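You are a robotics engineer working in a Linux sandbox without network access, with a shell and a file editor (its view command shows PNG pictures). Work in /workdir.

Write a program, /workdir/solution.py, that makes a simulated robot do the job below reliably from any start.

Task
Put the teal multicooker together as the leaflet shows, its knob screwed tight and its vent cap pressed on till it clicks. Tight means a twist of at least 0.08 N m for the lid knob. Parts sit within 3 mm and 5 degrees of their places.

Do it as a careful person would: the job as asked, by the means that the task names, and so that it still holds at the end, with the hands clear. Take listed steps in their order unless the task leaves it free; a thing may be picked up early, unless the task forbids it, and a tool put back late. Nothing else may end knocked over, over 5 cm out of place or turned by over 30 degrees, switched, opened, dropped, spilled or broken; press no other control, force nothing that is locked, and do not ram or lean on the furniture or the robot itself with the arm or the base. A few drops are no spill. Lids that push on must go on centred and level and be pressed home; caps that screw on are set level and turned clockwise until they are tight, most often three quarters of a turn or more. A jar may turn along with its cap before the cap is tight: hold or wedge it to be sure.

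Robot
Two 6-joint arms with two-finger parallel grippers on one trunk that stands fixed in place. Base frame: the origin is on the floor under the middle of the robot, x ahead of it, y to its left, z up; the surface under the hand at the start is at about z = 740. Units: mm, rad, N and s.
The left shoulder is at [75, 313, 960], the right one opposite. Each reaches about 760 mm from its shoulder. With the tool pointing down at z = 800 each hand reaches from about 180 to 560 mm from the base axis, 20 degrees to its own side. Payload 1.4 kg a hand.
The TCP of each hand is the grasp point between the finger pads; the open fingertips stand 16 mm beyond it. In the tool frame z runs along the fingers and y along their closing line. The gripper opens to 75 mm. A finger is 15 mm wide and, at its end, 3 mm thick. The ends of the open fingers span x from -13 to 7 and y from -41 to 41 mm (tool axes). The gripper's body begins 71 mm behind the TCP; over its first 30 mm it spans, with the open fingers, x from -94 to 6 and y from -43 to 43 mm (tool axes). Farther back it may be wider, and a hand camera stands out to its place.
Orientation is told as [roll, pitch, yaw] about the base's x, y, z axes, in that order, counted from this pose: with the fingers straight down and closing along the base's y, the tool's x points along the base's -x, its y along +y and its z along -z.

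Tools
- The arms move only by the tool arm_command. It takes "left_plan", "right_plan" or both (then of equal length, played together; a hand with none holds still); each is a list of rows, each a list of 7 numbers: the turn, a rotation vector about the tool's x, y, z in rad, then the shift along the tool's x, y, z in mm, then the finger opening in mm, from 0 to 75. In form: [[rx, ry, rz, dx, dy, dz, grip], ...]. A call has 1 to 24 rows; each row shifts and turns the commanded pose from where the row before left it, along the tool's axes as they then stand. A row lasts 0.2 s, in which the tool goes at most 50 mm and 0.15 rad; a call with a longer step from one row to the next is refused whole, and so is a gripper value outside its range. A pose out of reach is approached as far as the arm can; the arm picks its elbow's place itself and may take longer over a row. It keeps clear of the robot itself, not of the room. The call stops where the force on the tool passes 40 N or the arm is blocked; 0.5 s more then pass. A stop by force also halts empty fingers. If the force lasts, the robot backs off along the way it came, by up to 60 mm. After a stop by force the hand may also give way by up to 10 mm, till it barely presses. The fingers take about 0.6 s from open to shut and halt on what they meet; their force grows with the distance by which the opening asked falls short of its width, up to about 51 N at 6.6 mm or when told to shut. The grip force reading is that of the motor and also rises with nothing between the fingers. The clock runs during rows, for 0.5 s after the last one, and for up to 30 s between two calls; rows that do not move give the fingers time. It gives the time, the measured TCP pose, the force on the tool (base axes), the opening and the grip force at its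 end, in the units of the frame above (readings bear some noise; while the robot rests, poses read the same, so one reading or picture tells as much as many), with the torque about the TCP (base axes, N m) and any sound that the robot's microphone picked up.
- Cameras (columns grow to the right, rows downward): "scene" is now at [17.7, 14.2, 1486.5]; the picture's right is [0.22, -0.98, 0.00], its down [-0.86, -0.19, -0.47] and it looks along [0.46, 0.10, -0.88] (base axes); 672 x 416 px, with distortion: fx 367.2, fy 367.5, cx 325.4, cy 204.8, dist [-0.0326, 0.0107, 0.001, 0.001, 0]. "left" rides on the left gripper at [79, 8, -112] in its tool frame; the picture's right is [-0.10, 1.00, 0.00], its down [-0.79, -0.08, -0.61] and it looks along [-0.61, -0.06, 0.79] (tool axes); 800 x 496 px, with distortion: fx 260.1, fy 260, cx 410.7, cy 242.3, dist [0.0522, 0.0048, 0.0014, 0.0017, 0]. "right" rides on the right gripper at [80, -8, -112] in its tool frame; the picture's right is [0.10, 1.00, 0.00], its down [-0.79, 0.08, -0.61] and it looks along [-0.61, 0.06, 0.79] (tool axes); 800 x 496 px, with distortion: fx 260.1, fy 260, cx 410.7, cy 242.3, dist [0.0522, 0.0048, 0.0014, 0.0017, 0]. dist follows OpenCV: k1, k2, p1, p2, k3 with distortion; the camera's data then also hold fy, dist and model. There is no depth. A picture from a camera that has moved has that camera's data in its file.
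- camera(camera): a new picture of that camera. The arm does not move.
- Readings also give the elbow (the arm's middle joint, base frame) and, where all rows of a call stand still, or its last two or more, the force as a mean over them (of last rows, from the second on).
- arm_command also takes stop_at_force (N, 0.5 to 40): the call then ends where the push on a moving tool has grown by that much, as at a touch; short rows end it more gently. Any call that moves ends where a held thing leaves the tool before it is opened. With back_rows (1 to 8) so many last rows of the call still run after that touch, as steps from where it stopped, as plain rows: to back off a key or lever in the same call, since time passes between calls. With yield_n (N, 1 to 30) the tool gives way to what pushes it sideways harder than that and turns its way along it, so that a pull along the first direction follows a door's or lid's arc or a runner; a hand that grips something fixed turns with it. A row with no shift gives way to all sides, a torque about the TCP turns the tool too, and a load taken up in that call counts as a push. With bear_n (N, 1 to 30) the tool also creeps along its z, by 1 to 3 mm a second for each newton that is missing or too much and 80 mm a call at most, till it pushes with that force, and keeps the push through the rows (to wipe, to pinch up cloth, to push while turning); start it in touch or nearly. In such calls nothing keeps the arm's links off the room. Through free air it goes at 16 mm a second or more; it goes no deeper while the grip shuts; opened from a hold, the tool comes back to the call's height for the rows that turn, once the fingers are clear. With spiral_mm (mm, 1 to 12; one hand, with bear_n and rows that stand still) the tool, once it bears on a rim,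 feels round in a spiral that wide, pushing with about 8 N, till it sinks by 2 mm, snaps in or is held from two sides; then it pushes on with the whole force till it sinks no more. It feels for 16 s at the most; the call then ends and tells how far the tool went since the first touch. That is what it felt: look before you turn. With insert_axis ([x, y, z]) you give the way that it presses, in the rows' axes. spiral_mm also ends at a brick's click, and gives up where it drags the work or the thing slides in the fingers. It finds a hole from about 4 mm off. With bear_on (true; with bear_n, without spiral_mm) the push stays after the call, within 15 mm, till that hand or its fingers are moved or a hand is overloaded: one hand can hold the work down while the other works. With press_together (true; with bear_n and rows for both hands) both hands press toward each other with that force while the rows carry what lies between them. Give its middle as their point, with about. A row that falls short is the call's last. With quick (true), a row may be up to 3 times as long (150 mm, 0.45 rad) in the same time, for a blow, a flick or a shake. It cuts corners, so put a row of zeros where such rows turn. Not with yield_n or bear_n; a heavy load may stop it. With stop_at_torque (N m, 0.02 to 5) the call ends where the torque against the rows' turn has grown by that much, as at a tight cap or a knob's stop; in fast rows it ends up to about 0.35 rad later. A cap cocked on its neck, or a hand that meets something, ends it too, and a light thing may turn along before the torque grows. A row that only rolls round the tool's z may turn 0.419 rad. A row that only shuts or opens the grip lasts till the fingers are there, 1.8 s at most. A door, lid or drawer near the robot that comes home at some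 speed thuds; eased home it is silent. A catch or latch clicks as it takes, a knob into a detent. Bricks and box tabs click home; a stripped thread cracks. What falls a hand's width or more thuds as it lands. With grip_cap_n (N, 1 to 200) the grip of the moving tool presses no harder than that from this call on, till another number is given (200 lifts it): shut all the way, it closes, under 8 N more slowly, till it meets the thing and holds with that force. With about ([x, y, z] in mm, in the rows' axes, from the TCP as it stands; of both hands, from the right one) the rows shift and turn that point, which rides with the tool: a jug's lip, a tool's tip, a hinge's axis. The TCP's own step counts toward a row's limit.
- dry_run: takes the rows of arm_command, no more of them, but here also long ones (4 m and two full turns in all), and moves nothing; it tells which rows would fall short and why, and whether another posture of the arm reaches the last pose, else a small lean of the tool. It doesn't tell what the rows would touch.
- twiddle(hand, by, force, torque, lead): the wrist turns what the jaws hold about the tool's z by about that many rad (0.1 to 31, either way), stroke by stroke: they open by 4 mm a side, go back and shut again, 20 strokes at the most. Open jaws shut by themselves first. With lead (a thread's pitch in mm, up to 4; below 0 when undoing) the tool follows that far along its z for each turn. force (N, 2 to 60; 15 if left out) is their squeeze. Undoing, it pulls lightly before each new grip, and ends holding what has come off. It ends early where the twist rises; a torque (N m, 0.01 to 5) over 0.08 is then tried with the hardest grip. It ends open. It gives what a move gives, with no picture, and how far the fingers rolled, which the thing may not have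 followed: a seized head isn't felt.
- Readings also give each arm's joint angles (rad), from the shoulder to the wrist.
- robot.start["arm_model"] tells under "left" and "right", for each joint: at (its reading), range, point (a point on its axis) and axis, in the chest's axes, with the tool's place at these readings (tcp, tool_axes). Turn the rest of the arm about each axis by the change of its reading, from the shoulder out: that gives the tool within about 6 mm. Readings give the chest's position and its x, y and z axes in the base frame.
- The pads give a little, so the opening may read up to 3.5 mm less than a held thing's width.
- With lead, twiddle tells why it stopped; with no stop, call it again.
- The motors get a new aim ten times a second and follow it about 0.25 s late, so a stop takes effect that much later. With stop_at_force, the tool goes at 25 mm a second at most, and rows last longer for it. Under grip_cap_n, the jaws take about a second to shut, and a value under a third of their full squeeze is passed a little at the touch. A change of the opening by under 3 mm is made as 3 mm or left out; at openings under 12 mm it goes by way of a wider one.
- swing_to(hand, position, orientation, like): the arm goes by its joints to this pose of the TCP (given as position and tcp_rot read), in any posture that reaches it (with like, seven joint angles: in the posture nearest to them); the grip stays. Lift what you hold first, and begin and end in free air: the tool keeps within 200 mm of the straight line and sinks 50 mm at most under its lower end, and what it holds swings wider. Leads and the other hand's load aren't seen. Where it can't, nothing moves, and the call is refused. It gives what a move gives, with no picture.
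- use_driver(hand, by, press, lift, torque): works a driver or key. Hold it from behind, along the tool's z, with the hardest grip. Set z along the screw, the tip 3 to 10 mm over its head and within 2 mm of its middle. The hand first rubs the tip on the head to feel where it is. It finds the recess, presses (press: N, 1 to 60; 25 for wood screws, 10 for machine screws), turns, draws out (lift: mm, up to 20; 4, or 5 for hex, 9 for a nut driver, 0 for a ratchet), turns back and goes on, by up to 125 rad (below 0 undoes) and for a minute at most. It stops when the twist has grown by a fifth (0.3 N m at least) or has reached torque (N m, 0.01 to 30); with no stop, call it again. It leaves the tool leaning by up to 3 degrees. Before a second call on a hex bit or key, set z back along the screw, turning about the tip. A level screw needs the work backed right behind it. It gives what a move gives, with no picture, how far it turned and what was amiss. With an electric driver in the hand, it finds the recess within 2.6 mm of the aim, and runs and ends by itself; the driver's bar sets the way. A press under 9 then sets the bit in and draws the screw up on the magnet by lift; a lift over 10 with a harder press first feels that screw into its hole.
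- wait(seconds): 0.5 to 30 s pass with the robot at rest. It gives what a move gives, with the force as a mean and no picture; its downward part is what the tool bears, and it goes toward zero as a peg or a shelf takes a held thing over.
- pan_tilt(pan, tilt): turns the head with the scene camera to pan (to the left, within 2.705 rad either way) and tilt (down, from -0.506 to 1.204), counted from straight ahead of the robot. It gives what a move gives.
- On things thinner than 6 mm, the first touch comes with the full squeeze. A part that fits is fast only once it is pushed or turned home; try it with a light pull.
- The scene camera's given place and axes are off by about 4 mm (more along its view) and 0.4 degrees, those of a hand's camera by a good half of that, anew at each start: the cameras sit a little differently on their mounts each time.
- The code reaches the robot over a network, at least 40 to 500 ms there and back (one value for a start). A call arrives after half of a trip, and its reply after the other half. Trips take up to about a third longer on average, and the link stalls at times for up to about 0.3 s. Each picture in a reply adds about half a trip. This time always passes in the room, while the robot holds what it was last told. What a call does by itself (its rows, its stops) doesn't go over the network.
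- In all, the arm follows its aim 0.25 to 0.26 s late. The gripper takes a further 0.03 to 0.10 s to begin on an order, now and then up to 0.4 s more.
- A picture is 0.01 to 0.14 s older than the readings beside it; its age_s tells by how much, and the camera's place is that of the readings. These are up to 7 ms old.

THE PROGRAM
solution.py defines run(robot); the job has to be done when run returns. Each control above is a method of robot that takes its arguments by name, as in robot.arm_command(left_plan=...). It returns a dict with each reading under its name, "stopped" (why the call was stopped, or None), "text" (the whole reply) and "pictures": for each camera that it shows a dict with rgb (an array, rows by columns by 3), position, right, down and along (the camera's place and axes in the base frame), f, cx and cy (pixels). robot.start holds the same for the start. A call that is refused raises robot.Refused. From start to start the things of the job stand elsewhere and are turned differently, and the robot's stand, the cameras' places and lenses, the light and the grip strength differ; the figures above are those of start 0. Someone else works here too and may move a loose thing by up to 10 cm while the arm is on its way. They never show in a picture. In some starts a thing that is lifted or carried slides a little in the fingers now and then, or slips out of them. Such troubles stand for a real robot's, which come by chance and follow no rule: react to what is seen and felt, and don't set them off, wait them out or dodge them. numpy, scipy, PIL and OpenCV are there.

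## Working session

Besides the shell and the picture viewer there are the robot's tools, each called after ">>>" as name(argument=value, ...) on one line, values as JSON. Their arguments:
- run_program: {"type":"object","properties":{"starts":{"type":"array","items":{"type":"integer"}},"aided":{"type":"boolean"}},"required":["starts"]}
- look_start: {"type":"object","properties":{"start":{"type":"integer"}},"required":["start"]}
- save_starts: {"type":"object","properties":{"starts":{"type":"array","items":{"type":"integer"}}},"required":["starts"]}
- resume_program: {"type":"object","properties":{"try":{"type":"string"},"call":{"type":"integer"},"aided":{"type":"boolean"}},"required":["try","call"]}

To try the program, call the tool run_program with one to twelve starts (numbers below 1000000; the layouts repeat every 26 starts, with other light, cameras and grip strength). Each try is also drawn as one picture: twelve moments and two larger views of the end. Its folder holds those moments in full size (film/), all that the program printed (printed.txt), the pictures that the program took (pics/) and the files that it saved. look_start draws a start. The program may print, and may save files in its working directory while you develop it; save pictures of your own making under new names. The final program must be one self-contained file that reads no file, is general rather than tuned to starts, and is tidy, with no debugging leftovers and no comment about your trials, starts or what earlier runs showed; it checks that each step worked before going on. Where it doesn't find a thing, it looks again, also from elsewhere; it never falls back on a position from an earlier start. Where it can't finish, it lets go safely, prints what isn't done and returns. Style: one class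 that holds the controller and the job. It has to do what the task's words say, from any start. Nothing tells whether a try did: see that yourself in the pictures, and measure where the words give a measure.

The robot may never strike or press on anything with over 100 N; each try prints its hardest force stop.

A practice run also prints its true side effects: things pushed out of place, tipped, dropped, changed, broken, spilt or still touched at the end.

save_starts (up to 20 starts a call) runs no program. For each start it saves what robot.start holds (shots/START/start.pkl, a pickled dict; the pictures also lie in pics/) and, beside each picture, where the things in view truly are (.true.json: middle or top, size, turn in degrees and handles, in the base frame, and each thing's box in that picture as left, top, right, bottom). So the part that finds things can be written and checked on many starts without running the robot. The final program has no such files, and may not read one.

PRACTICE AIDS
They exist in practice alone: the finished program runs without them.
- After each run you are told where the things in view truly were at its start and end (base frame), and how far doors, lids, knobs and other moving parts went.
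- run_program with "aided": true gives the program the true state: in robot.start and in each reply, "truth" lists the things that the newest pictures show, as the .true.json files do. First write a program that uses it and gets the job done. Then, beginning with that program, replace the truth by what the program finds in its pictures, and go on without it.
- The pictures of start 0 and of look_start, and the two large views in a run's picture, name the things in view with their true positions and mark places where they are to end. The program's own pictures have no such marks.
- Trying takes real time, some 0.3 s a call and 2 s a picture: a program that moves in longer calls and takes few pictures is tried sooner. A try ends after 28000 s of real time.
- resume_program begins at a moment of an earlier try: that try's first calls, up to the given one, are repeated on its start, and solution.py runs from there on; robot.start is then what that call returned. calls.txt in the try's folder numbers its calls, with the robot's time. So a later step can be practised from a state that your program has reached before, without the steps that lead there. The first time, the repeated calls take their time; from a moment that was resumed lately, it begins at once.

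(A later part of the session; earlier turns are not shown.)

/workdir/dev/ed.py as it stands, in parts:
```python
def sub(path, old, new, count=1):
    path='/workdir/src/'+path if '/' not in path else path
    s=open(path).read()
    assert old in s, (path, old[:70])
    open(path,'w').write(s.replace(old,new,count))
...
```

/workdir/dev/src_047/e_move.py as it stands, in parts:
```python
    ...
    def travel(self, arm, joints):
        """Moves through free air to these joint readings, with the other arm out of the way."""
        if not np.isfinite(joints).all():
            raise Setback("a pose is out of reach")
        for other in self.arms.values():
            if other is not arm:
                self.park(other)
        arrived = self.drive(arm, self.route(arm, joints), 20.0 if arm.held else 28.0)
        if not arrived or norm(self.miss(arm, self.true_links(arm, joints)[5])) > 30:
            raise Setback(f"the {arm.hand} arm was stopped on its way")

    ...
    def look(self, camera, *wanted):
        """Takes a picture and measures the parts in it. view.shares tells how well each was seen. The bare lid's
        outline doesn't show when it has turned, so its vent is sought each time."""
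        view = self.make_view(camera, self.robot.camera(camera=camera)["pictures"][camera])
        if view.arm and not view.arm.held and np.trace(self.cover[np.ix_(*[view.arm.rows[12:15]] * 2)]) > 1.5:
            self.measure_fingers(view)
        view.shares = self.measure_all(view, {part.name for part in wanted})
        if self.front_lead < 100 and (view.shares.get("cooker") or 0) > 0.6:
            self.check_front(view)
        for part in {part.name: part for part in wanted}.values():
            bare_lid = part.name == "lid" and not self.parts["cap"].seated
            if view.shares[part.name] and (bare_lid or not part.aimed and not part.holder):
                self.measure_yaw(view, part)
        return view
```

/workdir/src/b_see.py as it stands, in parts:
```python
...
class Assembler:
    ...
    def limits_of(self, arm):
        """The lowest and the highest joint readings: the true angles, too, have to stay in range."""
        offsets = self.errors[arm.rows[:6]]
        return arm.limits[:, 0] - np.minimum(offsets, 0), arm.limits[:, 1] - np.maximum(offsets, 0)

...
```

```bash
cd /workdir; python3 - <<'E'
exec(open('dev/ed.py').read())
sub('src/e_move.py','''        if self.front_lead < 100 and (view.shares.get("cooker") or 0) > 0.6:''','''        if self.front_lead < 100 and (view.shares.get("cooker") or 0) > 0.6 and not self.parts["cooker"].holder:''')
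sub('src/e_move.py','''        """Moves through free air to these joint readings, with the other arm out of the way."""
        if not np.isfinite(joints).all():
''','''        """Moves through free air to these joint readings, with the other arm out of the way."""
        low, high = self.limits_of(arm)
        if not ((joints > low - 0.05) & (joints < high + 0.05)).all():
''')
E
diff src/e_move.py dev/src_047/e_move.py; awk 'length>120' src/*.py; sed -n 335,400p runs/047_start313/trace.txt | grep -v FRONT | cut -c1-260
```

```text
107,108c107
<         low, high = self.limits_of(arm)
<         if not ((joints > low - 0.05) & (joints < high + 0.05)).all():
---
>         if not np.isfinite(joints).all():
133c132
<         if self.front_lead < 100 and (view.shares.get("cooker") or 0) > 0.6 and not self.parts["cooker"].holder:
---
>         if self.front_lead < 100 and (view.shares.get("cooker") or 0) > 0.6:
302   slide r miss [1.5 4.2 6.5] bias [ 1  2 -2  2 -1  6] push -2.0 off [ 2.4  5.5 10.2] tilt 1.1 yaw 0.0 
303   slide r miss [ 0.6  0.6 -6.5] bias [ 2 -8  5 -1 -1  3] push 0.0 off [-1.3  0.3 12.2] tilt 0.7 yaw 0.0 
304   slide r miss [-0.4 -0.3 -1.7] bias [  2 -11   8  -6  -2  -1] push 0.0 off [-2.2 -0.6 17. ] tilt 0.4 yaw 0.0 
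305 look right coo0.93 lid0.68 bas0.97 pad0.57 cap0.82 cup0.93  | cap [402.3 209.  920.5] off [-0.7 -1.4 16.1] tilt 0.4 yaw 0.0 inhand [ 9.9  0.5 16.7] [-0.  -0.1  0.2] ERR [0.4 3.  1.4] ttilt 1 | cooker [415.  167.7 740. ]  ERR [0.5 3.4 2.4] ttilt 0 dyaw -0 |
306   slide r miss [ 0.3 -1.1 -1.8] bias [  4 -12   8  -8  -5  -1] push 0.0 off [-1.5 -1.5 11.9] tilt 0.4 yaw 0.0 
307   slide r miss [-0.6  0.2 -0.8] bias [  3 -11   5  -5  -4  -1] push 0.0 off [-2.5 -0.1 12.4] tilt 0.1 yaw 0.0 
308   slide r miss [-0.8  0.3 -0.9] bias [  1 -11   2  -2  -2  -1] push 0.0 off [-2.7 -0.1 12.3] tilt 0.1 yaw 0.0 
309   slide r miss [ 1.5 -1.2 -1.7] bias [  3 -12  -1   1  -1   0] push 0.0 off [-0.3 -1.5 11.5] tilt 0.1 yaw 0.0 
310   slide r miss [-0.4  0.3 -0. ] bias [  1 -12  -2   2   2  -1] push 0.0 off [-2.2 -0.  13.2] tilt 0.2 yaw 0.0 
311   slide r miss [0.7 1.6 8.7] bias [  1 -12  -2   2   2  -1] push 0.0 off [-1.2  1.2 12.4] tilt 0.6 yaw 0.0 
312   slide r miss [ 0.1 -0.5  4.7] bias [  1 -12  -2   2   2  -1] push -2.0 off [-1.8 -0.9  8.4] tilt 0.3 yaw 0.0 
313   slide r miss [-0.6  2.   5.3] bias [ 1 -9  3  0 -1 -2] push 0.0 off [ 1.3  0.8 24. ] tilt 0.6 yaw 0.0 
314   slide r miss [-0.7  0.9  1.6] bias [ 1 -7  1  3 -3 -3] push 0.0 off [ 1.2 -0.3 20.3] tilt 0.4 yaw 0.0 
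315 look right coo0.87 lid0.68 bas0.97 pad0.56 cap0.95 cup0.94  | cap [403.7 210.1 925.1] off [-0.   2.5 20.7] tilt 0.3 yaw 0.0 inhand [ 9.9  0.5 16.8] [-0.  -0.1  0.2] ERR [1.7 1.  0.9] ttilt 0 | cooker [415.8 165.1 740. ]  ERR [1.3 0.8 2.4] ttilt 0 dyaw -1 |
316   slide r miss [-1.4  2.   0.2] bias [ -2 -10   8  -2   0  -2] push 0.0 off [ 0.4  0.8 17.8] tilt 0.3 yaw 0.0 
317   slide r miss [-0.2 -1.4 -2.2] bias [ -2 -11   6  -3   0  -2] push 0.0 off [ 1.6 -2.6 12.5] tilt 0.4 yaw 0.0 
318   slide r miss [-0.7 -1.5 -1.7] bias [ -2 -11   6  -7   0  -1] push 0.0 off [ 1.2 -2.7 12. ] tilt 0.5 yaw 0.0 
319   slide r miss [0.5 0.3 0.5] bias [ -2 -11   7  -7   1  -1] push 0.0 off [ 2.4 -0.9 13.7] tilt 0.1 yaw 0.0 
320   slide r miss [2.3 3.  7. ] bias [ -2 -11   7  -7   1  -1] push 0.0 off [ 4.2  1.8 10.7] tilt 1.2 yaw 0.0 
321   slide r miss [1.  3.2 6.1] bias [ -2 -11   7  -7   1  -1] push -2.0 off [2.8 2.  9.8] tilt 1.1 yaw 0.0 
322 STAND cap
323   travel right [ 62.7  46.5 247.5 -77.1 146.4   6.3] bias [-4.5 -5.5  6.3 -7.1  4.5 -7.3]
324 look right coo0.49 pot0.89 cap0.92 cup0.90  | cap [421.2 -66.4 767.3]  inhand [ 9.9  0.4 16.9] [-0.  -0.1  0.2] ERR [ 1.1  0.5 -0.8] ttilt 1
324 SETDOWN cap [420. -70.]
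325   slide r miss [0.2 1.8 2.4] bias [-7 -3  3  0  7 -9] push 0.0  
326   slide r miss [-0.8 -0.9  0.3] bias [-7 -3  3  0  7 -9] push 0.0  
327   slide r miss [-1.8 -1.4 -0.2] bias [-7 -3  3  0  7 -9] push 0.0  
328   slide r miss [-0.3 -1.   0.7] bias [-7 -3  3  0  7 -9] push 0.0  
329   slide r miss [1.9 1.4 5. ] bias [-7 -3  3  0  7 -9] push 0.0  
330   slide r miss [2.6 1.6 5.3] bias [-7 -3  3  0  7 -9] push 0.0  
330 LETGO
331   slide r miss [ 0.3 -0.7  0.3] bias [-7 -3  3  0  7 -9] push -0.0  
332   fingers 31.6 31.5
334 look right coo0.57 pot0.70 bas0.21 cap0.96 cup0.93  | cap [425.  -66.5 740. ]  ERR [ 3.   3.5 -0.1] ttilt 0
334 RECOVER Setback: the cap didn't go in.
337 look scene coo0.70 lid0.85 bas1.00 pad0.68 cup0.99 kno1.00 cap0.94 
337 TAKE cap left cost 1.8 heading 315 kind 0 tilt 16 spot None yaw 270 t 338
338   travel left [ 75.7 102.5  97.2  88.2 167.4   1.3] bias [ 6.   3.4 -0.3 -1.4 -1.2  2.8]
339 look left cap0.96  | cap [422.7 -68.1 740. ]  ERR [ 0.7  1.9 -0.1] ttilt 0
340   slide l miss [ 1.5 -0.3  3.6] bias [ 6  9 -4  1  2  3] push -0.0  
341   slide l miss [-0.4  1.2 -1.1] bias [ 6  5  2 -6  3  4] push -0.0  
342 look left cap0.93  | cap [422.8 -68.1 740. ]  ERR [ 0.8  1.9 -0.1] ttilt 0
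343   slide l miss [ 1.4 -0.7  1.1] bias [ 6  6  4 -5  4  5] push -0.0  
344 look left cap0.85  | cap [422.8 -68.1 740. ]  ERR [ 0.8  1.9 -0.1] ttilt 0
345   slide l miss [-0.7 -0.1 -0.5] bias [ 5  8 -3  1  5  5] push -0.0  
346   fingers 0 18.6
347 look left cap0.70  | cap [422.2 -68.5 739.9]  inhand [ 0.6 -0.4 20.6] [-0.  0.  0.] ERR [ 0.2  1.5 -0.2] ttilt 0
348   slide l miss [-3.5  3.9 -8.8] bias [  6   3 -12   5   4   5] push 0.0  
349   slide l miss [ 0.7 -1.1  0.2] bias [ 6 -4  2 -4  4  4] push 0.0  
350 look left cap0.89  | cap [423.3 -69.6 762. ]  inhand [ 0.5 -0.4 20.8] [-0.  0.  0.] ERR [ 0.4  1.3 -0.1] ttilt 0
350 INSERT cap
351   travel left [ 21.7  22.5 167.  100.3 174.4 -26.4] bias [ 0.9  0.6 -2.  -1.3  7.4 -2.2]
352 look left coo0.75 lid0.91 bas1.00 cap0.74  | cap [400.8 209.4 936.2] off [-0.9  1.6 31.6] tilt 0.4 yaw 0.0 inhand [ 0.4 -0.4 21. ] [-0.  0.  0.] ERR [ 3.8  1.4 -1. ] ttilt 0 | cooker [415.6 166.3 740. ]  ERR [1.1 2.  2.4] ttilt 0 dyaw -1 | lid [413.8 166.4
353   slide l miss [ 1.5 -0.3  2.9] bias [ 2  3  2 -3  6 -1] push 0.0 off [ 1.5 -0.3 21.6] tilt 0.5 yaw 0.0 
354 look left coo0.69 lid0.92 bas1.00 cap0.79  | cap [403.3 207.7 925.8] off [ 1.9 -0.1 21.2] tilt 0.6 yaw 0.0 inhand [ 0.4 -0.4 21.2] [-0.  0.  0.] ERR [ 3.2  1.7 -1.3] ttilt 1 | cooker [415.5 166.6 740. ]  ERR [1.  2.2 2.4] ttilt 0 dyaw -0 | lid [413.5 166.4
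355   slide l miss [ 1.6 -0.3  1.1] bias [ 3  3  3 -1  4  0] push 0.0 off [ 1.6 -0.3 19.3] tilt 0.4 yaw 0.0 
356   slide l miss [0.5 0.2 2. ] bias [ 4  4  7 -5  3  1] push 0.0 off [ 0.5  0.2 17.2] tilt 0.1 yaw 0.0 
357   slide l miss [-0.8 -0.2 -0.2] bias [ 4  5  5 -4  2  1] push 0.0 off [-0.8 -0.2 13.5] tilt 0.1 yaw 0.0 
358   slide l miss [-0.3  0.  -0.4] bias [ 4  5  4 -3  1  1] push 0.0 off [-0.3  0.  12.8] tilt 0.1 yaw 0.0 
359   slide l miss [ 0.7 -1.3  3.8] bias [ 4  5  4 -3  1  1] push 0.0 off [ 0.7 -1.3  7.5] tilt 0.3 yaw 0.0 
360   slide l miss [-0.5  0.4 -3.4] bias [ 4  5  4 -3  1  1] push -2.0 off [-0.5  0.4  0.3] tilt 0.5 yaw 0.0 
361   slide l miss [ 0.3 -0.5  4.1] bias [ 4  5  4 -3  1  1] push 0.0 off [ 0.3 -0.5  0.1] tilt 0.2 yaw 0.0 
362   slide l miss [0.1 0.1 0.2] bias [ 4  5  4 -3  1  1] push -0.0 off [ 0.4 -0.4  0.3] tilt 0.2 yaw 0.0 
363 look left coo0.74 lid0.97 bas0.99 cap0.82  | cap [402.  207.1 904.6] off [ 0.7 -0.9 -0. ] tilt 0.2 yaw 0.0 inhand [ 0.3 -0.4 21.3] [0. 0. 0.] ERR [ 2.9  1.1 -0.5] ttilt 0 | cooker [415.5 166.6 740. ]  ERR [1.  2.3 2.4] ttilt 0 dyaw -0
363 LETGO
364   slide l miss [ 0.  -0.1 -0. ] bias [ 4  5  4 -3  1  1] push -0.0 off [ 0.7 -1.  -0. ] tilt 0.2 yaw 0.0 
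```

```bash
cd /workdir; grep -n "TAKE cap\|INSERT cap" runs/047_start313/trace.txt | cut -c1-200; awk 'NR>=305 && NR<335' runs/047_start313/trace.txt | cut -c1-330; cat dev/sum.sh; cat dev/p10.py | head -50
```

```text
280:246 TAKE cap right cost 6.4 heading 30 kind 0 tilt 51 spot None yaw 270 t 330
294:260 INSERT cap
371:337 TAKE cap left cost 1.8 heading 315 kind 0 tilt 16 spot None yaw 270 t 338
385:350 INSERT cap
404:369 TAKE cap left cost 1.7 heading 285 kind 0 tilt 8 spot None yaw 0 t 343
272   slide r miss [1.4 2.9 6.8] bias [ 1  2  3 -8  8  2] push 0.0 off [ 1.4  2.9 10.5] tilt 1.1 yaw 0.0 
273   slide r miss [1.8 3.4 6. ] bias [ 1  2  3 -8  8  2] push -2.0 off [1.8 3.4 9.7] tilt 1.1 yaw 0.0 
274   slide r miss [-0.1  0.3 -5.6] bias [ 0 -1 -5  3  8  1] push 0.0 off [-0.1  0.3 13.1] tilt 0.1 yaw 0.0 
275   slide r miss [ 0.1  0.7 -2.1] bias [ 0 -4 -6  6  8 -1] push 0.0 off [ 0.1  0.7 16.6] tilt 0.1 yaw 0.0 
276 look right coo0.92 lid0.64 bas0.97 pad0.61 cap0.89 cup0.94  | cap [403.9 211.7 921.4] off [ 0.1  1.2 16.9] tilt 0.0 yaw 0.0 inhand [10.   0.6 16.6] [-0.1 -0.1  0.2] ERR [-0.1  2.7  1.3] ttilt 0 | cooker [415.  167.7 740. ]  ERR [0.6 3.3 2.4] ttilt 0 dyaw -0 | lid [414.5 168.8 886.5] off [0.2 1.  0.1] tilt 0.1 yaw -0.3 ERR [0
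277   slide r miss [-0.   1.1  2.4] bias [ 0 -5  2  0  5  0] push 0.0 off [-0.   1.1 16.3] tilt 0.1 yaw 0.0 
278   slide r miss [-0.2  0.8  1.2] bias [ 0 -6  7 -4  6 -2] push 0.0 off [-0.2  0.8 14.9] tilt 0.1 yaw 0.0 
279   slide r miss [-0.5  0.1 -0.6] bias [-1 -8 10 -8  6 -3] push 0.0 off [-0.5  0.1 12.6] tilt 0.2 yaw 0.0 
280   slide r miss [1.2 1.8 6.4] bias [-1 -8 10 -8  6 -3] push 0.0 off [ 1.2  1.8 10.1] tilt 0.5 yaw 0.0 
281   slide r miss [-0.8  2.1  5.3] bias [-1 -8 10 -8  6 -3] push -2.0 off [-0.8  2.1  9. ] tilt 0.5 yaw 0.0 
282   slide r miss [-2.3  0.  -5.3] bias [-3 -9  3 -3  5 -3] push 0.0 off [-2.2 -1.1 13.4] tilt 0.4 yaw 0.0 
283   slide r miss [-1.9  1.5  0.1] bias [ -5 -11   7  -7   5  -4] push 0.0 off [-1.8  0.4 18.8] tilt 0.1 yaw 0.0 
284   slide r miss [0.5 0.5 0.4] bias [ -4 -13  10  -8   3  -4] push 0.0 off [ 0.6 -0.6 19.1] tilt 0.1 yaw 0.0 
285 look right coo0.85 lid0.66 bas0.89 pad0.59 cap0.89 cup0.96  | cap [403.6 210.2 923.6] off [-0.5  0.2 19.1] tilt 0.1 yaw 0.0 inhand [ 9.9  0.5 16.6] [-0.  -0.1  0.2] ERR [1.6 2.2 1.5] ttilt 0 | cooker [415.4 167.4 740. ]  ERR [0.9 3.1 2.4] ttilt 0 dyaw -0 | lid [414.6 168.2 886.5] off [0.1 0.8 0.1] tilt 0.1 yaw -0.4 ERR [2.7 
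286   slide r miss [ 0.1 -0.4 -0.2] bias [ -3 -13  11 -10   3  -5] push 0.0 off [ 0.2 -1.5 15.9] tilt 0.2 yaw 0.0 
287   slide r miss [-0.2 -0.6  0.2] bias [ -3 -12  11 -12   1  -6] push 0.0 off [-0.1 -1.7 13.9] tilt 0.2 yaw 0.0 
288   slide r miss [-0.2 -0.6  0.9] bias [ -2 -11  12 -16   0  -7] push 0.0 off [-0.1 -1.7 14.1] tilt 0.2 yaw 0.0 
289   slide r miss [0.5 3.7 7.1] bias [ -2 -11  12 -16   0  -7] push 0.0 off [ 0.5  2.6 11.2] tilt 1.3 yaw 0.0 
290   slide r miss [1.6 2.9 7.7] bias [ -2 -11  12 -16   0  -7] push 0.0 off [ 1.7  1.8 11.4] tilt 1.3 yaw 0.0 
291   slide r miss [0.7 2.9 6.5] bias [ -2 -11  12 -16   0  -7] push -2.0 off [ 0.8  1.8 10.2] tilt 1.2 yaw 0.0 
292   slide r miss [ 1.2 -0.4  3.2] bias [ -1  -7  10 -13  -1  -4] push 0.0 off [ 2.1  0.9 21.9] tilt 0.4 yaw 0.0 
293   slide r miss [0.6 0.6 3.3] bias [-1 -4  8 -8  0 -1] push 0.0 off [ 1.6  1.8 22. ] tilt 0.6 yaw 0.0 
294   slide r miss [0.4 0.7 2.8] bias [-1  0  4 -3 -1  2] push 0.0 off [ 1.3  1.9 21.5] tilt 0.5 yaw 0.0 
295 look right coo0.96 lid0.67 bas0.97 pad0.60 cap0.88 cup0.95  | cap [406.2 211.8 926. ] off [ 2.5  1.7 21.5] tilt 0.6 yaw 0.0 inhand [10.   0.5 16.8] [-0.  -0.1  0.2] ERR [1.1 2.8 0.8] ttilt 1 | cooker [415.3 167.5 740. ]  ERR [0.8 3.2 2.4] ttilt 0 dyaw -0 | lid [414.2 168.3 886.4] off [-0.1  0.8  0. ] tilt 0.1 yaw -0.4 ERR [1
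296   slide r miss [ 1.  -0.4  1.2] bias [-1  1  5 -3  0  4] push 0.0 off [ 2.   0.8 19.7] tilt 0.2 yaw 0.0 
297   slide r miss [0.5 0.4 1.7] bias [ 0  1  8 -5  0  4] push 0.0 off [ 1.4  1.6 17.3] tilt 0.2 yaw 0.0 
298   slide r miss [-0.3 -1.7 -2.4] bias [ 0  3  1 -1  1  3] push 0.0 off [ 0.7 -0.4 11.3] tilt 0.2 yaw 0.0 
299   slide r miss [ 0.3 -0.8 -1.1] bias [ 1  3 -3  1  0  5] push 0.0 off [ 1.3  0.5 12.1] tilt 0.1 yaw 0.0 
300   slide r miss [ 0.4  0.4 -0.1] bias [ 1  2 -2  2 -1  6] push 0.0 off [ 1.3  1.6 13.1] tilt 0.1 yaw 0.0 
301   slide r miss [2.7 3.5 6.9] bias [ 1  2 -2  2 -1  6] push 0.0 off [ 3.6  4.7 10.6] tilt 1.1 yaw 0.0 
#!/bin/bash
# sum.sh run-number: setbacks and end check of each start
for d in /workdir/runs/$1_start*; do echo "== $(basename $d) $(wc -l < $d/calls.txt) calls, $(grep -c STAND $d/trace.txt) stands"; grep -hE "RECOVER|END|TEXT" $d/trace.txt | grep -v "heard: snap" | sed -E 's/ +/ /g' | cut -c1-${2:-170} | head -${3:-12}; tail -1 $d/printed.txt | grep -v together | cut -c1-100; done


def endcheck(A, rec):
    T = {NAMES[t["name"]]: t for t in rec.camera(camera="scene").get("truth", []) if t["name"] in NAMES}
    if "cooker" not in T: return
    T = {**A.T, **T}
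    c = T["cooker"]; C = upright(c["centre"], c["yaw"] * DEG) @ frame((0, 2.5, 0))
    want = dict(pot=(0, 822), rack=(0, 808), basket=(0, 870), lid=(0, 909), cap=(VENT_X, 913), knob=(0, 935), cup=(-HOLDER_X, 801), paddle=(HOLDER_X, 842))
    o = "END"
    for n, (x, z) in want.items():
        if n in T:
            t = T[n]; d = carry(invert(C), [t["centre"]])[0]
            o += " %s[%.1f %+d%s%s]" % (n[:3], np.hypot(d[0] - x, d[1]), t["centre"][2] - z, " y%+d" % (wrap((t["yaw"] - c["yaw"]) * DEG, PERIODS[n]) / DEG) if n in PERIODS else "", " t%s" % t["tilt"] if t.get("tilt") else "")
    A.log(o)


def run(robot):
    rec = Recorder(robot)
    A = Assembler(rec); instrument(A, rec)
    try:
        A.run()
        endcheck(A, rec)
    finally:
        rec.save()
```

```bash
cd /workdir; cat dev/t63.py; python3 dev/t63.py 046 047 2>&1 | tail -40; grep -h END runs/04[2467]_start*/trace.txt | grep -o "rac\[[0-9.]*" | cut -c5- | sort -n | tr '\n' ' '
```

```text
import glob,re,sys,numpy as np
np.set_printoptions(precision=2,suppress=True,linewidth=200)
R={'lid0':[],'lidhand':[],'lidscene':[],'rack':[]}
for run in sys.argv[1:]:
  for f in glob.glob(f'/workdir/runs/{run}_start*/trace.txt'):
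    last='';first=True
    for l in open(f):
        m=re.search(r' look (\w+)',l)
        if m: last=m.group(1)
        m=re.search(r'CENTRED (\w+) (\w+) \[([^\]]*)\] true \[([^\]]*)\]',l)
        if m:
            e,t=(np.array(m.group(k).split(),float) for k in (3,4))
            if np.abs(t).max()>6: continue
            k='rack' if m.group(1)=='rack' else 'lid0' if first else 'lidscene' if last=='scene' else 'lidhand'
            if m.group(1)=='lid': first=False
            R[k].append(np.r_[e,t,m.group(2)=='True'])
for k,v in R.items():
    v=np.array(v); o=''
    for a in (0,1):
        c=np.polyfit(v[:,a],v[:,2+a],1); o+=' %s: slope %.2f off %+.2f res %.2f'%('xy'[a],*c,np.std(v[:,2+a]-np.polyval(c,v[:,a])))
    ok=v[:,4]>0
    print(k,len(v),o)
    if ok.any():
        e,t=np.hypot(*v[ok,:2].T),np.hypot(*v[ok,2:4].T)
        print('   ',[(lo,int(((e>=lo)&(e<lo+.4)).sum()),round(float(t[(e>=lo)&(e<lo+.4)].mean()),1),round(float(t[(e>=lo)&(e<lo+.4)].max()),1)) for lo in (0,.4,.8,1.2,1.6,2.0) if ((e>=lo)&(e<lo+.4)).any()])
lid0 24  x: slope 1.07 off +0.01 res 0.74 y: slope 1.19 off -0.12 res 1.30
lidhand 25  x: slope 1.03 off -0.16 res 0.42 y: slope 1.21 off +0.25 res 0.40
    [(0.4, 5, 0.8, 1.5), (0.8, 8, 1.3, 1.7), (1.2, 6, 1.8, 2.5), (1.6, 5, 1.9, 2.8)]
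lidscene 26  x: slope 1.05 off -0.68 res 0.48 y: slope 0.83 off +0.12 res 0.47
    [(0, 1, 0.8, 0.8), (0.4, 1, 1.6, 1.6), (0.8, 9, 1.5, 2.6), (1.2, 4, 1.5, 2.5), (1.6, 7, 1.2, 1.7), (2.0, 1, 2.0, 2.0)]
rack 29  x: slope 0.60 off -0.83 res 0.52 y: slope 0.83 off -0.09 res 0.83
    [(0, 1, 2.9, 2.9), (0.4, 5, 1.7, 2.0), (0.8, 6, 1.3, 2.2), (1.2, 9, 1.7, 2.7), (1.6, 3, 1.9, 2.1)]
0.6 0.7 0.7 0.9 1.1 1.1 1.2 1.2 1.3 1.3 1.3 1.3 1.4 1.4 1.5 1.5 1.5 1.5 1.5 1.5 1.5 1.6 1.6 1.6 1.6 1.7 1.7 1.7 1.8 2.0 2.0 2.0 2.0 2.1 2.2 2.2 2.2 2.3 2.3 2.3 2.5 2.7 2.8 2.9 2.9 227.7 
```

```bash
cd /workdir; grep -n "CENTRED" dev/dbg.py | head; sed -n '/def centred/,/+6p/p' dev/dbg.py | head -12; for f in runs/04[67]_start*/trace.txt; do grep -H "CENTRED rack" $f | cut -c6-110; done
```

```text
67:    wrapm("centred", lambda r, p, *a: log("CENTRED", p.name, r, (p.pose - A.parts["cooker"].pose)[:2, 3], "true", trueoff(p.name), trueoff("pot")))
046_start300/trace.txt: 76 CENTRED rack True [-0.9  0.5] true [-1.5  0. ] [-1.5  0. ]
046_start301/trace.txt:105 CENTRED rack False [-2.1 -0.1] true [-2.4 -0.6] [-1.4 -0.6]
046_start301/trace.txt:114 CENTRED rack False [-2.5 -0.3] true [-2.4 -0.6] [-1.4 -0.6]
046_start301/trace.txt:147 CENTRED rack True [-1.9  0.6] true [-1.4  0.4] [-1.4 -0.6]
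046_start302/trace.txt:101 CENTRED rack False [-1.8 -0.1] true [-1.4  0.4] [-0.4  1.4]
046_start302/trace.txt:138 CENTRED rack True [-0.4  0.6] true [-1.4  1.4] [-0.4  1.4]
046_start303/trace.txt:108 CENTRED rack True [-0.4 -1.1] true [-0.6 -0.6] [-1.6  0.4]
046_start304/trace.txt:113 CENTRED rack True [-0.9  1.1] true [-0.8  0.7] [0.2 0.7]
046_start305/trace.txt:111 CENTRED rack True [-0.4  0.5] true [-1.4 -0.6] [-0.4  0.4]
046_start306/trace.txt: 87 CENTRED rack True [-0.7 -0.2] true [-1.7  0.4] [0.3 0.4]
046_start307/trace.txt:122 CENTRED rack True [ 0.1 -0.8] true [-1.2 -1.8] [-1.2 -0.8]
046_start308/trace.txt:108 CENTRED rack True [-0.6  0.5] true [-1.5  1. ] [-1.5  1. ]
046_start309/trace.txt:109 CENTRED rack True [-1.5  0.2] true [-1.4  0.3] [-1.4  1.3]
046_start310/trace.txt:101 CENTRED rack True [-1.3 -0.7] true [-2.4 -0.6] [-1.4  0.4]
046_start311/trace.txt: 76 CENTRED rack False [-1.1  1.4] true [-1.5  1.4] [-0.5  0.4]
046_start311/trace.txt:110 CENTRED rack True [-1.3  1. ] true [-1.5  1.4] [-0.5  1.4]
047_start306/trace.txt:103 CENTRED rack True [-1.3  0.8] true [-0.6 -0.4] [-0.6 -0.4]
047_start312/trace.txt:108 CENTRED rack True [-1.2  0.8] true [-1.4  0.4] [-1.4  0.4]
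047_start313/trace.txt:164 CENTRED rack True [-0.   0.3] true [-1.6 -2.4] [-0.6 -0.4]
047_start314/trace.txt: 79 CENTRED rack True [-0.6 -1.6] true [-1.6 -1.4] [-0.6 -0.4]
047_start315/trace.txt:116 CENTRED rack True [-0.3  0.7] true [-1.6  0.3] [-1.6  0.3]
047_start316/trace.txt:105 CENTRED rack False [-2.1  0.9] true [-2.2  0.8] [-0.2  0.8]
047_start316/trace.txt:141 CENTRED rack True [-0.6 -0.7] true [-1.2  0.8] [-0.2  0.8]
047_start317/trace.txt:104 CENTRED rack True [-1.4  0.4] true [-1.6 -1.4] [-1.6 -0.4]
047_start318/trace.txt: 77 CENTRED rack True [-0.4 -1. ] true [-0.1 -0.3] [-1.1 -0.3]
047_start319/trace.txt:106 CENTRED rack True [-1.2  0.5] true [-2.5  1. ] [-0.5  1. ]
047_start320/trace.txt:108 CENTRED rack True [0.7 1. ] true [0.6 1.4] [-0.4  0.4]
047_start321/trace.txt: 81 CENTRED rack True [-0.9 -0.1] true [-1.5 -0.6] [-1.5 -0.6]
047_start322/trace.txt:104 CENTRED rack True [-0.   1.4] true [-0.5  2. ] [-0.5  0. ]
```

```bash
cd /workdir; awk '/INSERT rack/{p=1} p{print} /CENTRED rack True/{if(p) exit}' runs/047_start313/trace.txt | grep -v FRONT | cut -c1-420; cat dev/dbg.py
```

```text
139 INSERT rack
140   travel right [ 93.6  73.3 115.1  47.5 160.7  -6.5] bias [ 1.2  0.3 -0.8 -4.4  1.9 -3.1]
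141 look right coo0.69 rac0.79 pot0.82 pad0.53 cup0.86  | rack [414.8 167.2 886.1] off [ -0.4  -0.6 102. ] tilt 0.2 yaw 0.0 inhand [19.5  0.1 33.3] [ 0.1  0.4 -0.1] ERR [1.7 4.3 5.1] ttilt 0 | cooker [415.3 167.7 740. ]  ERR [0.8 3.3 2.4] ttilt 0 dyaw 0 | pot [415.2 168.1 779.7] off [-0.1  0.4  0.2] tilt 0.1 yaw 0.0 ERR [1.3 4.  0.1] ttilt 0
142   slide r miss [0.7 0.6 2.7] bias [ 1  0  5 -9  4 -2] push 0.5 off [ 0.7  0.6 91.3] tilt 0.2 yaw 0.0 
143 look right coo0.60 pot0.83 rac0.86 pad0.50 cup0.89  | rack [415.8 168.4 875.9] off [ 0.6  0.7 91.8] tilt 0.4 yaw 0.0 inhand [19.6  0.1 33.3] [ 0.1  0.3 -0.1] ERR [1.7 4.4 4.9] ttilt 1 | cooker [415.3 167.5 740. ]  ERR [0.8 3.2 2.4] ttilt 0 dyaw 0 | pot [415.1 167.9 779.7] off [-0.1  0.4  0.2] tilt 0.1 yaw 0.0 ERR [1.2 3.8 0.2] ttilt 0
144   slide r miss [1.3 0.5 2.4] bias [ 1  2  5 -7  5 -2] push 0.5 off [ 1.3  0.5 91.1] tilt 0.4 yaw 0.0 
145   slide r miss [0.1 0.9 1.1] bias [ 0  4  3 -3  6 -1] push 0.5 off [ 0.1  0.9 86.8] tilt 0.4 yaw 0.0 
146   slide r miss [-0.7  0.6  0.5] bias [ 0  4  5 -5  2  0] push 0.5 off [-0.7  0.6 84.1] tilt 0.2 yaw 0.0 
147   slide r miss [-0.7  0.9  1.2] bias [-1  4  6 -6  3 -3] push 0.5 off [-0.7  0.9 84.3] tilt 0.2 yaw 0.0 
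148   slide r miss [-0.6 -0.3 -2.4] bias [ 0  4  2 -1  2 -5] push 0.5 off [-0.6 -0.3 80.7] tilt 0.2 yaw 0.0 
149   slide r miss [-0.7 -0.5 -2.2] bias [ 0  4 -4  3  1 -7] push 0.5 off [-0.7 -0.5 80.9] tilt 0.2 yaw 0.0 
150   slide r miss [ 1.2 -0.8 -1.1] bias [ 1  1 -1  0  1 -2] push 0.5 off [ 1.2 -0.8 82. ] tilt 0.4 yaw 0.0 
151   slide r miss [ 0.6 -0.1 -0.2] bias [ 0  0  1 -1  2  3] push 0.5 off [ 0.6 -0.1 82.9] tilt 0.4 yaw 0.0 
152   slide r miss [-0.6  0.2  1. ] bias [ 0  0  1 -1  2  3] push 0.5 off [-0.6  0.2 74.6] tilt 0.0 yaw 0.0 
153   slide r miss [-2.9 -1.1 -2.3] bias [-1  1 -3 -2  1  2] push 0.0 off [-2.9 -1.1 52.3] tilt 0.5 yaw 0.0 
154   slide r miss [ 0.2 -1.2  1.1] bias [-1  1  0 -9  3  1] push 0.0 off [ 0.2 -1.2 35.7] tilt 0.3 yaw 0.0 
155   slide r miss [-1.1  0.  -0.2] bias [ -2  -1   7 -18   3   1] push 0.0 off [-1.1  0.  14.4] tilt 0.5 yaw 0.0 
156   slide r miss [-0.1 -0.1  0.2] bias [ -2  -1   8 -19   4   0] push 0.0 off [-0.1 -0.1  5.2] tilt 0.1 yaw 0.0 
157 look right coo0.65 pot0.92  | rack [415.4 168.2 789. ] off [0.1 1.1 4.8] tilt 0.1 yaw 0.0 inhand [19.6  0.1 33.4] [ 0.1  0.3 -0.1] ERR [1.4 5.3 5. ] ttilt 0 | cooker [415.5 166.9 740. ]  ERR [1.  2.5 2.4] ttilt 0 dyaw -0 | pot [415.1 167.5 779.8] off [-0.4  0.6  0.3] tilt 0.1 yaw 0.0 ERR [1.2 3.5 0.3] ttilt 0
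158   slide r miss [-0.2 -0.2 -0.2] bias [ -2  -1   7 -19   5  -1] push 0.0 off [-0.2 -0.2  1.6] tilt 0.0 yaw 0.0 
158 LETGO
159   slide r miss [-0.  -0.1 -0.1] bias [ -2  -1   7 -19   5  -1] push -0.0 off [-0.2 -0.3  1.5] tilt 0.0 yaw 0.0 
160   fingers 27.8 28.1
162 look right coo0.56 pot0.85 pad0.53  | cooker [415.6 166.6 740. ]  ERR [1.1 2.3 2.4] ttilt 0 dyaw 0 | pot [414.8 167.5 779.9] off [-0.7  0.8  0.4] tilt 0.1 yaw 0.0 ERR [0.9 3.5 0.4] ttilt 0 | rack [415.6 167.4 784.4] off [0.3 0.3 0. ] tilt 0.1 yaw 0.0 ERR [2.6 5.4 4.4] ttilt 0
164 look scene coo0.78 pot0.92 lid0.92 rac0.89 bas0.84 pad0.68 cup0.99 kno1.00 cap0.94 
164 CENTRED rack True [-0.   0.3] true [-1.6 -2.4] [-0.6 -0.4]


NAMES={'mini multicooker':'cooker','inner pot':'pot','steam rack':'rack','steamer basket':'basket','steel lid':'lid','drip cup':'cup','rice paddle':'paddle','vent cap':'cap','lid knob':'knob'}
import time as _time
def instrument(A, rec, pics=True):
    out = open("trace.txt", "w")
    def log(*a): print("%3d" % (len(rec.log) - 1), *a, file=out, flush=True)
    import builtins
    globals()["print"] = lambda *a, **k: (builtins.print(*a, **k), log("RECOVER", *a) if a and str(a[0]).startswith("Setback") else None)
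    A.log = log; A.T = {}; A.views = []
    def wrapm(name, after=None, before=None):
        f = getattr(A, name)
        def g(*a, **k):
            if before: before(*a, **k)
            r = f(*a, **k)
            if after: after(r, *a, **k)
            return r
        setattr(A, name, g)
    def rel(p):
        if p.name not in SEATS or A.parts[SEATS[p.name][0]].pose is None: return ""
        P = A.place_of(p); d = P[:3, 3] - A.seat_of(p)[:3, 3]
        if norm(d[:2]) > 30: return ""
        return "off %s tilt %.1f yaw %.1f" % (d, tilt_of(P) / DEG, wrap(yaw_of(P) - yaw_of(A.seat_of(p)), p.period) / DEG if p.period else 0)
    A.rel = rel
    def looked(v, cam, *w):
        T = {NAMES[t["name"]]: t for t in rec.log[-1][2].get("truth", []) if t["name"] in NAMES} if not isinstance(rec.log[-1][2].get("truth"), dict) else {}
        A.T.update(T); o = ""
        for p in {p.name: p for p in w}.values():
            if p.pose is None: continue
            P = A.place_of(p); o += " | %s %s %s" % (p.name, P[:3, 3], rel(p))
            if p.holder: o += " inhand %s %s" % (p.pose[:3, 3], turn_of(p.pose[:3, :3] @ A.h0.T) / DEG)
            if p.name in T:
                t = T[p.name]; m = carry(P, [p.shape.middle])[0]
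                o += " ERR %s ttilt %s" % (m - t["centre"], t.get("tilt")) + (" dyaw %.0f" % (wrap(yaw_of(P) - t["yaw"] * DEG, p.period) / DEG) if p.period else "")
        log("look", cam, " ".join("%s%.2f" % (n[:3], x) for n, x in v.shares.items() if x), o)
        if pics:
            im = np.clip(v.rgb[:, :, ::-1] * 0.85, 0, 255).astype(np.uint8)
            im = cv2.resize(im, None, fx=2, fy=2, interpolation=cv2.INTER_CUBIC)
            for p in A.known_parts():
                if p in w or v.shares.get(p.name):
                    e = A.edges_of(v, p, A.place_of(p))
                    if len(e.points):
                        for u, t in zip(A.pixels(v, carry(invert(A.eye_of(v)) @ A.place_of(p), e.points)), e.trust):
                            cv2.circle(im, tuple(((u + .5) * 2 - .5).round().astype(int)), 1, (255, 0, 255) if t > .9 else (0, 255, 0), -1)
            cv2.imwrite("o%03d.jpg" % (len(rec.log) - 1), im)
    def dump(*a, **k):
        st = {k: v for k, v in vars(A).items() if k in ("bounds", "gains", "arms", "parts", "errors", "cover", "front_lead")}
        kept = {n: (p.grips, p.shape) for n, p in A.parts.items()}
        for p in A.parts.values(): p.grips = p.shape = None
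        pickle.dump(st, open("s%03d.pkl" % len(rec.log), "wb"))
        for n, p in A.parts.items(): p.grips, p.shape = kept[n]
    wrapm("look", looked, dump)
    def handed(r, part, holder):
        if holder: A.h0 = part.pose[:3, :3].copy()
    wrapm("hand_over", handed)
    def slid(r, arm, tool, *a, **k):
        log("  slide", arm.hand[0], "miss", A.miss(arm, tool), "bias", (arm.bias * 1000).round().astype(int), "push", arm.push, rel(arm.held) if arm.held else "", "" if r else "STOPPED")
    wrapm("slide", slid)
    def called(r, control, **k):
        lines = [l for l in r["text"].split("\n") if not any(x in l for x in ("_position", "_tcp_rot", "_wrist_force", "_torque", "_finger_gap", "_grasp_force", "_joint angles", "_elbow", "chest", "head pan", "time:", "joints allow", "mean force", "stops so far"))]
        if any(lines) or r["stopped"]: log("  TEXT", r["stopped"], lines)
    wrapm("call", called)
    def taking(move):
        part = move.part; log("TAKE", part.name, move.arm.hand, "cost %.1f" % move.cost, "heading", move.grasp[0] * 15, "kind", move.grasp[1] // len(A.TILTS), "tilt %.0f" % (A.TILTS[move.grasp[1] % len(A.TILTS)] / DEG), "spot", None if move.spot is None else move.spot[:2, 3], "yaw %.0f" % (move.yaw / DEG), "t %.0f" % _time.process_time())
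    wrapm("grasp", None, lambda m, **k: taking(m))
    wrapm("set_down", None, lambda a, s: log("SETDOWN", a.held.name, s[:2, 3]))
    wrapm("centred", lambda r, p, *a: log("CENTRED", p.name, r, (p.pose - A.parts["cooker"].pose)[:2, 3], "true", trueoff(p.name), trueoff("pot")))
    def trueoff(n):
        if n not in A.T or "cooker" not in A.T: return None
        c = A.T["cooker"]; C = upright(c["centre"], c["yaw"] * DEG) @ frame((0, 2.5, 0))
        return np.array(A.T[n]["centre"][:2]) - C[:2, 3]
    wrapm("insert", None, lambda m: log("INSERT", m.part.name)); wrapm("stand_down", None, lambda m: log("STAND", m.part.name)); wrapm("release", None, lambda *a: log("LETGO"))
    wrapm("adopt", lambda r, v, p, f: log("FOUND", v.camera, p.name, p.pose[:3, 3], "yaw %.0f share %.2f" % (yaw_of(p.pose) / DEG, f.share), A.T.get(p.name, {}).get("centre")))
    wrapm("find_on_seat", lambda r, v, p: log("ONSEAT", v.camera, p.name, None if p.pose is None else rel(p), p.seated))
    wrapm("check_front", lambda r, v: log("FRONT", v.camera, "%.0f yaw %.0f" % (A.front_lead, yaw_of(A.place_of(A.parts["cooker"])) / DEG), A.T.get("cooker", {}).get("yaw")))
    wrapm("find_table", lambda r, m: log("TABLE", vars(r)))
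    wrapm("wiggle", lambda r, arm, place, h, radii: log("  WIGGLED", A.n1 - A.n0, rel(arm.held)) if A.n1 > A.n0 else None, lambda *a: setattr(A, "n0", A.n1))
    A.n1 = 0; wrapm("drive", lambda *a, **k: setattr(A, "n1", A.n1 + 1))
    wrapm("forget", None, lambda p: log("FORGET", p.name))
    wrapm("set_fingers", lambda r, arm, o: log("  fingers", o, arm.gap))
    wrapm("travel", lambda r, arm, q: log("  travel", arm.hand, q * 100, "bias", arm.bias * 1000))
```

```bash
cd /workdir; python3 - <<'E'
import cv2,numpy as np
a=[cv2.imread('runs/047_start313/o%03d.jpg'%i) for i in (143,157,162)]
s=cv2.imread('runs/047_start313/o164.jpg')
ims=[x[200:900,400:1200] for x in a]
c=cv2.resize(s[260:435,480:680],(800,700),interpolation=cv2.INTER_CUBIC)
cv2.imwrite('v.png',np.vstack([np.hstack(ims[:2]),np.hstack([ims[2],c])]))
E
```

```text
(no output)
```

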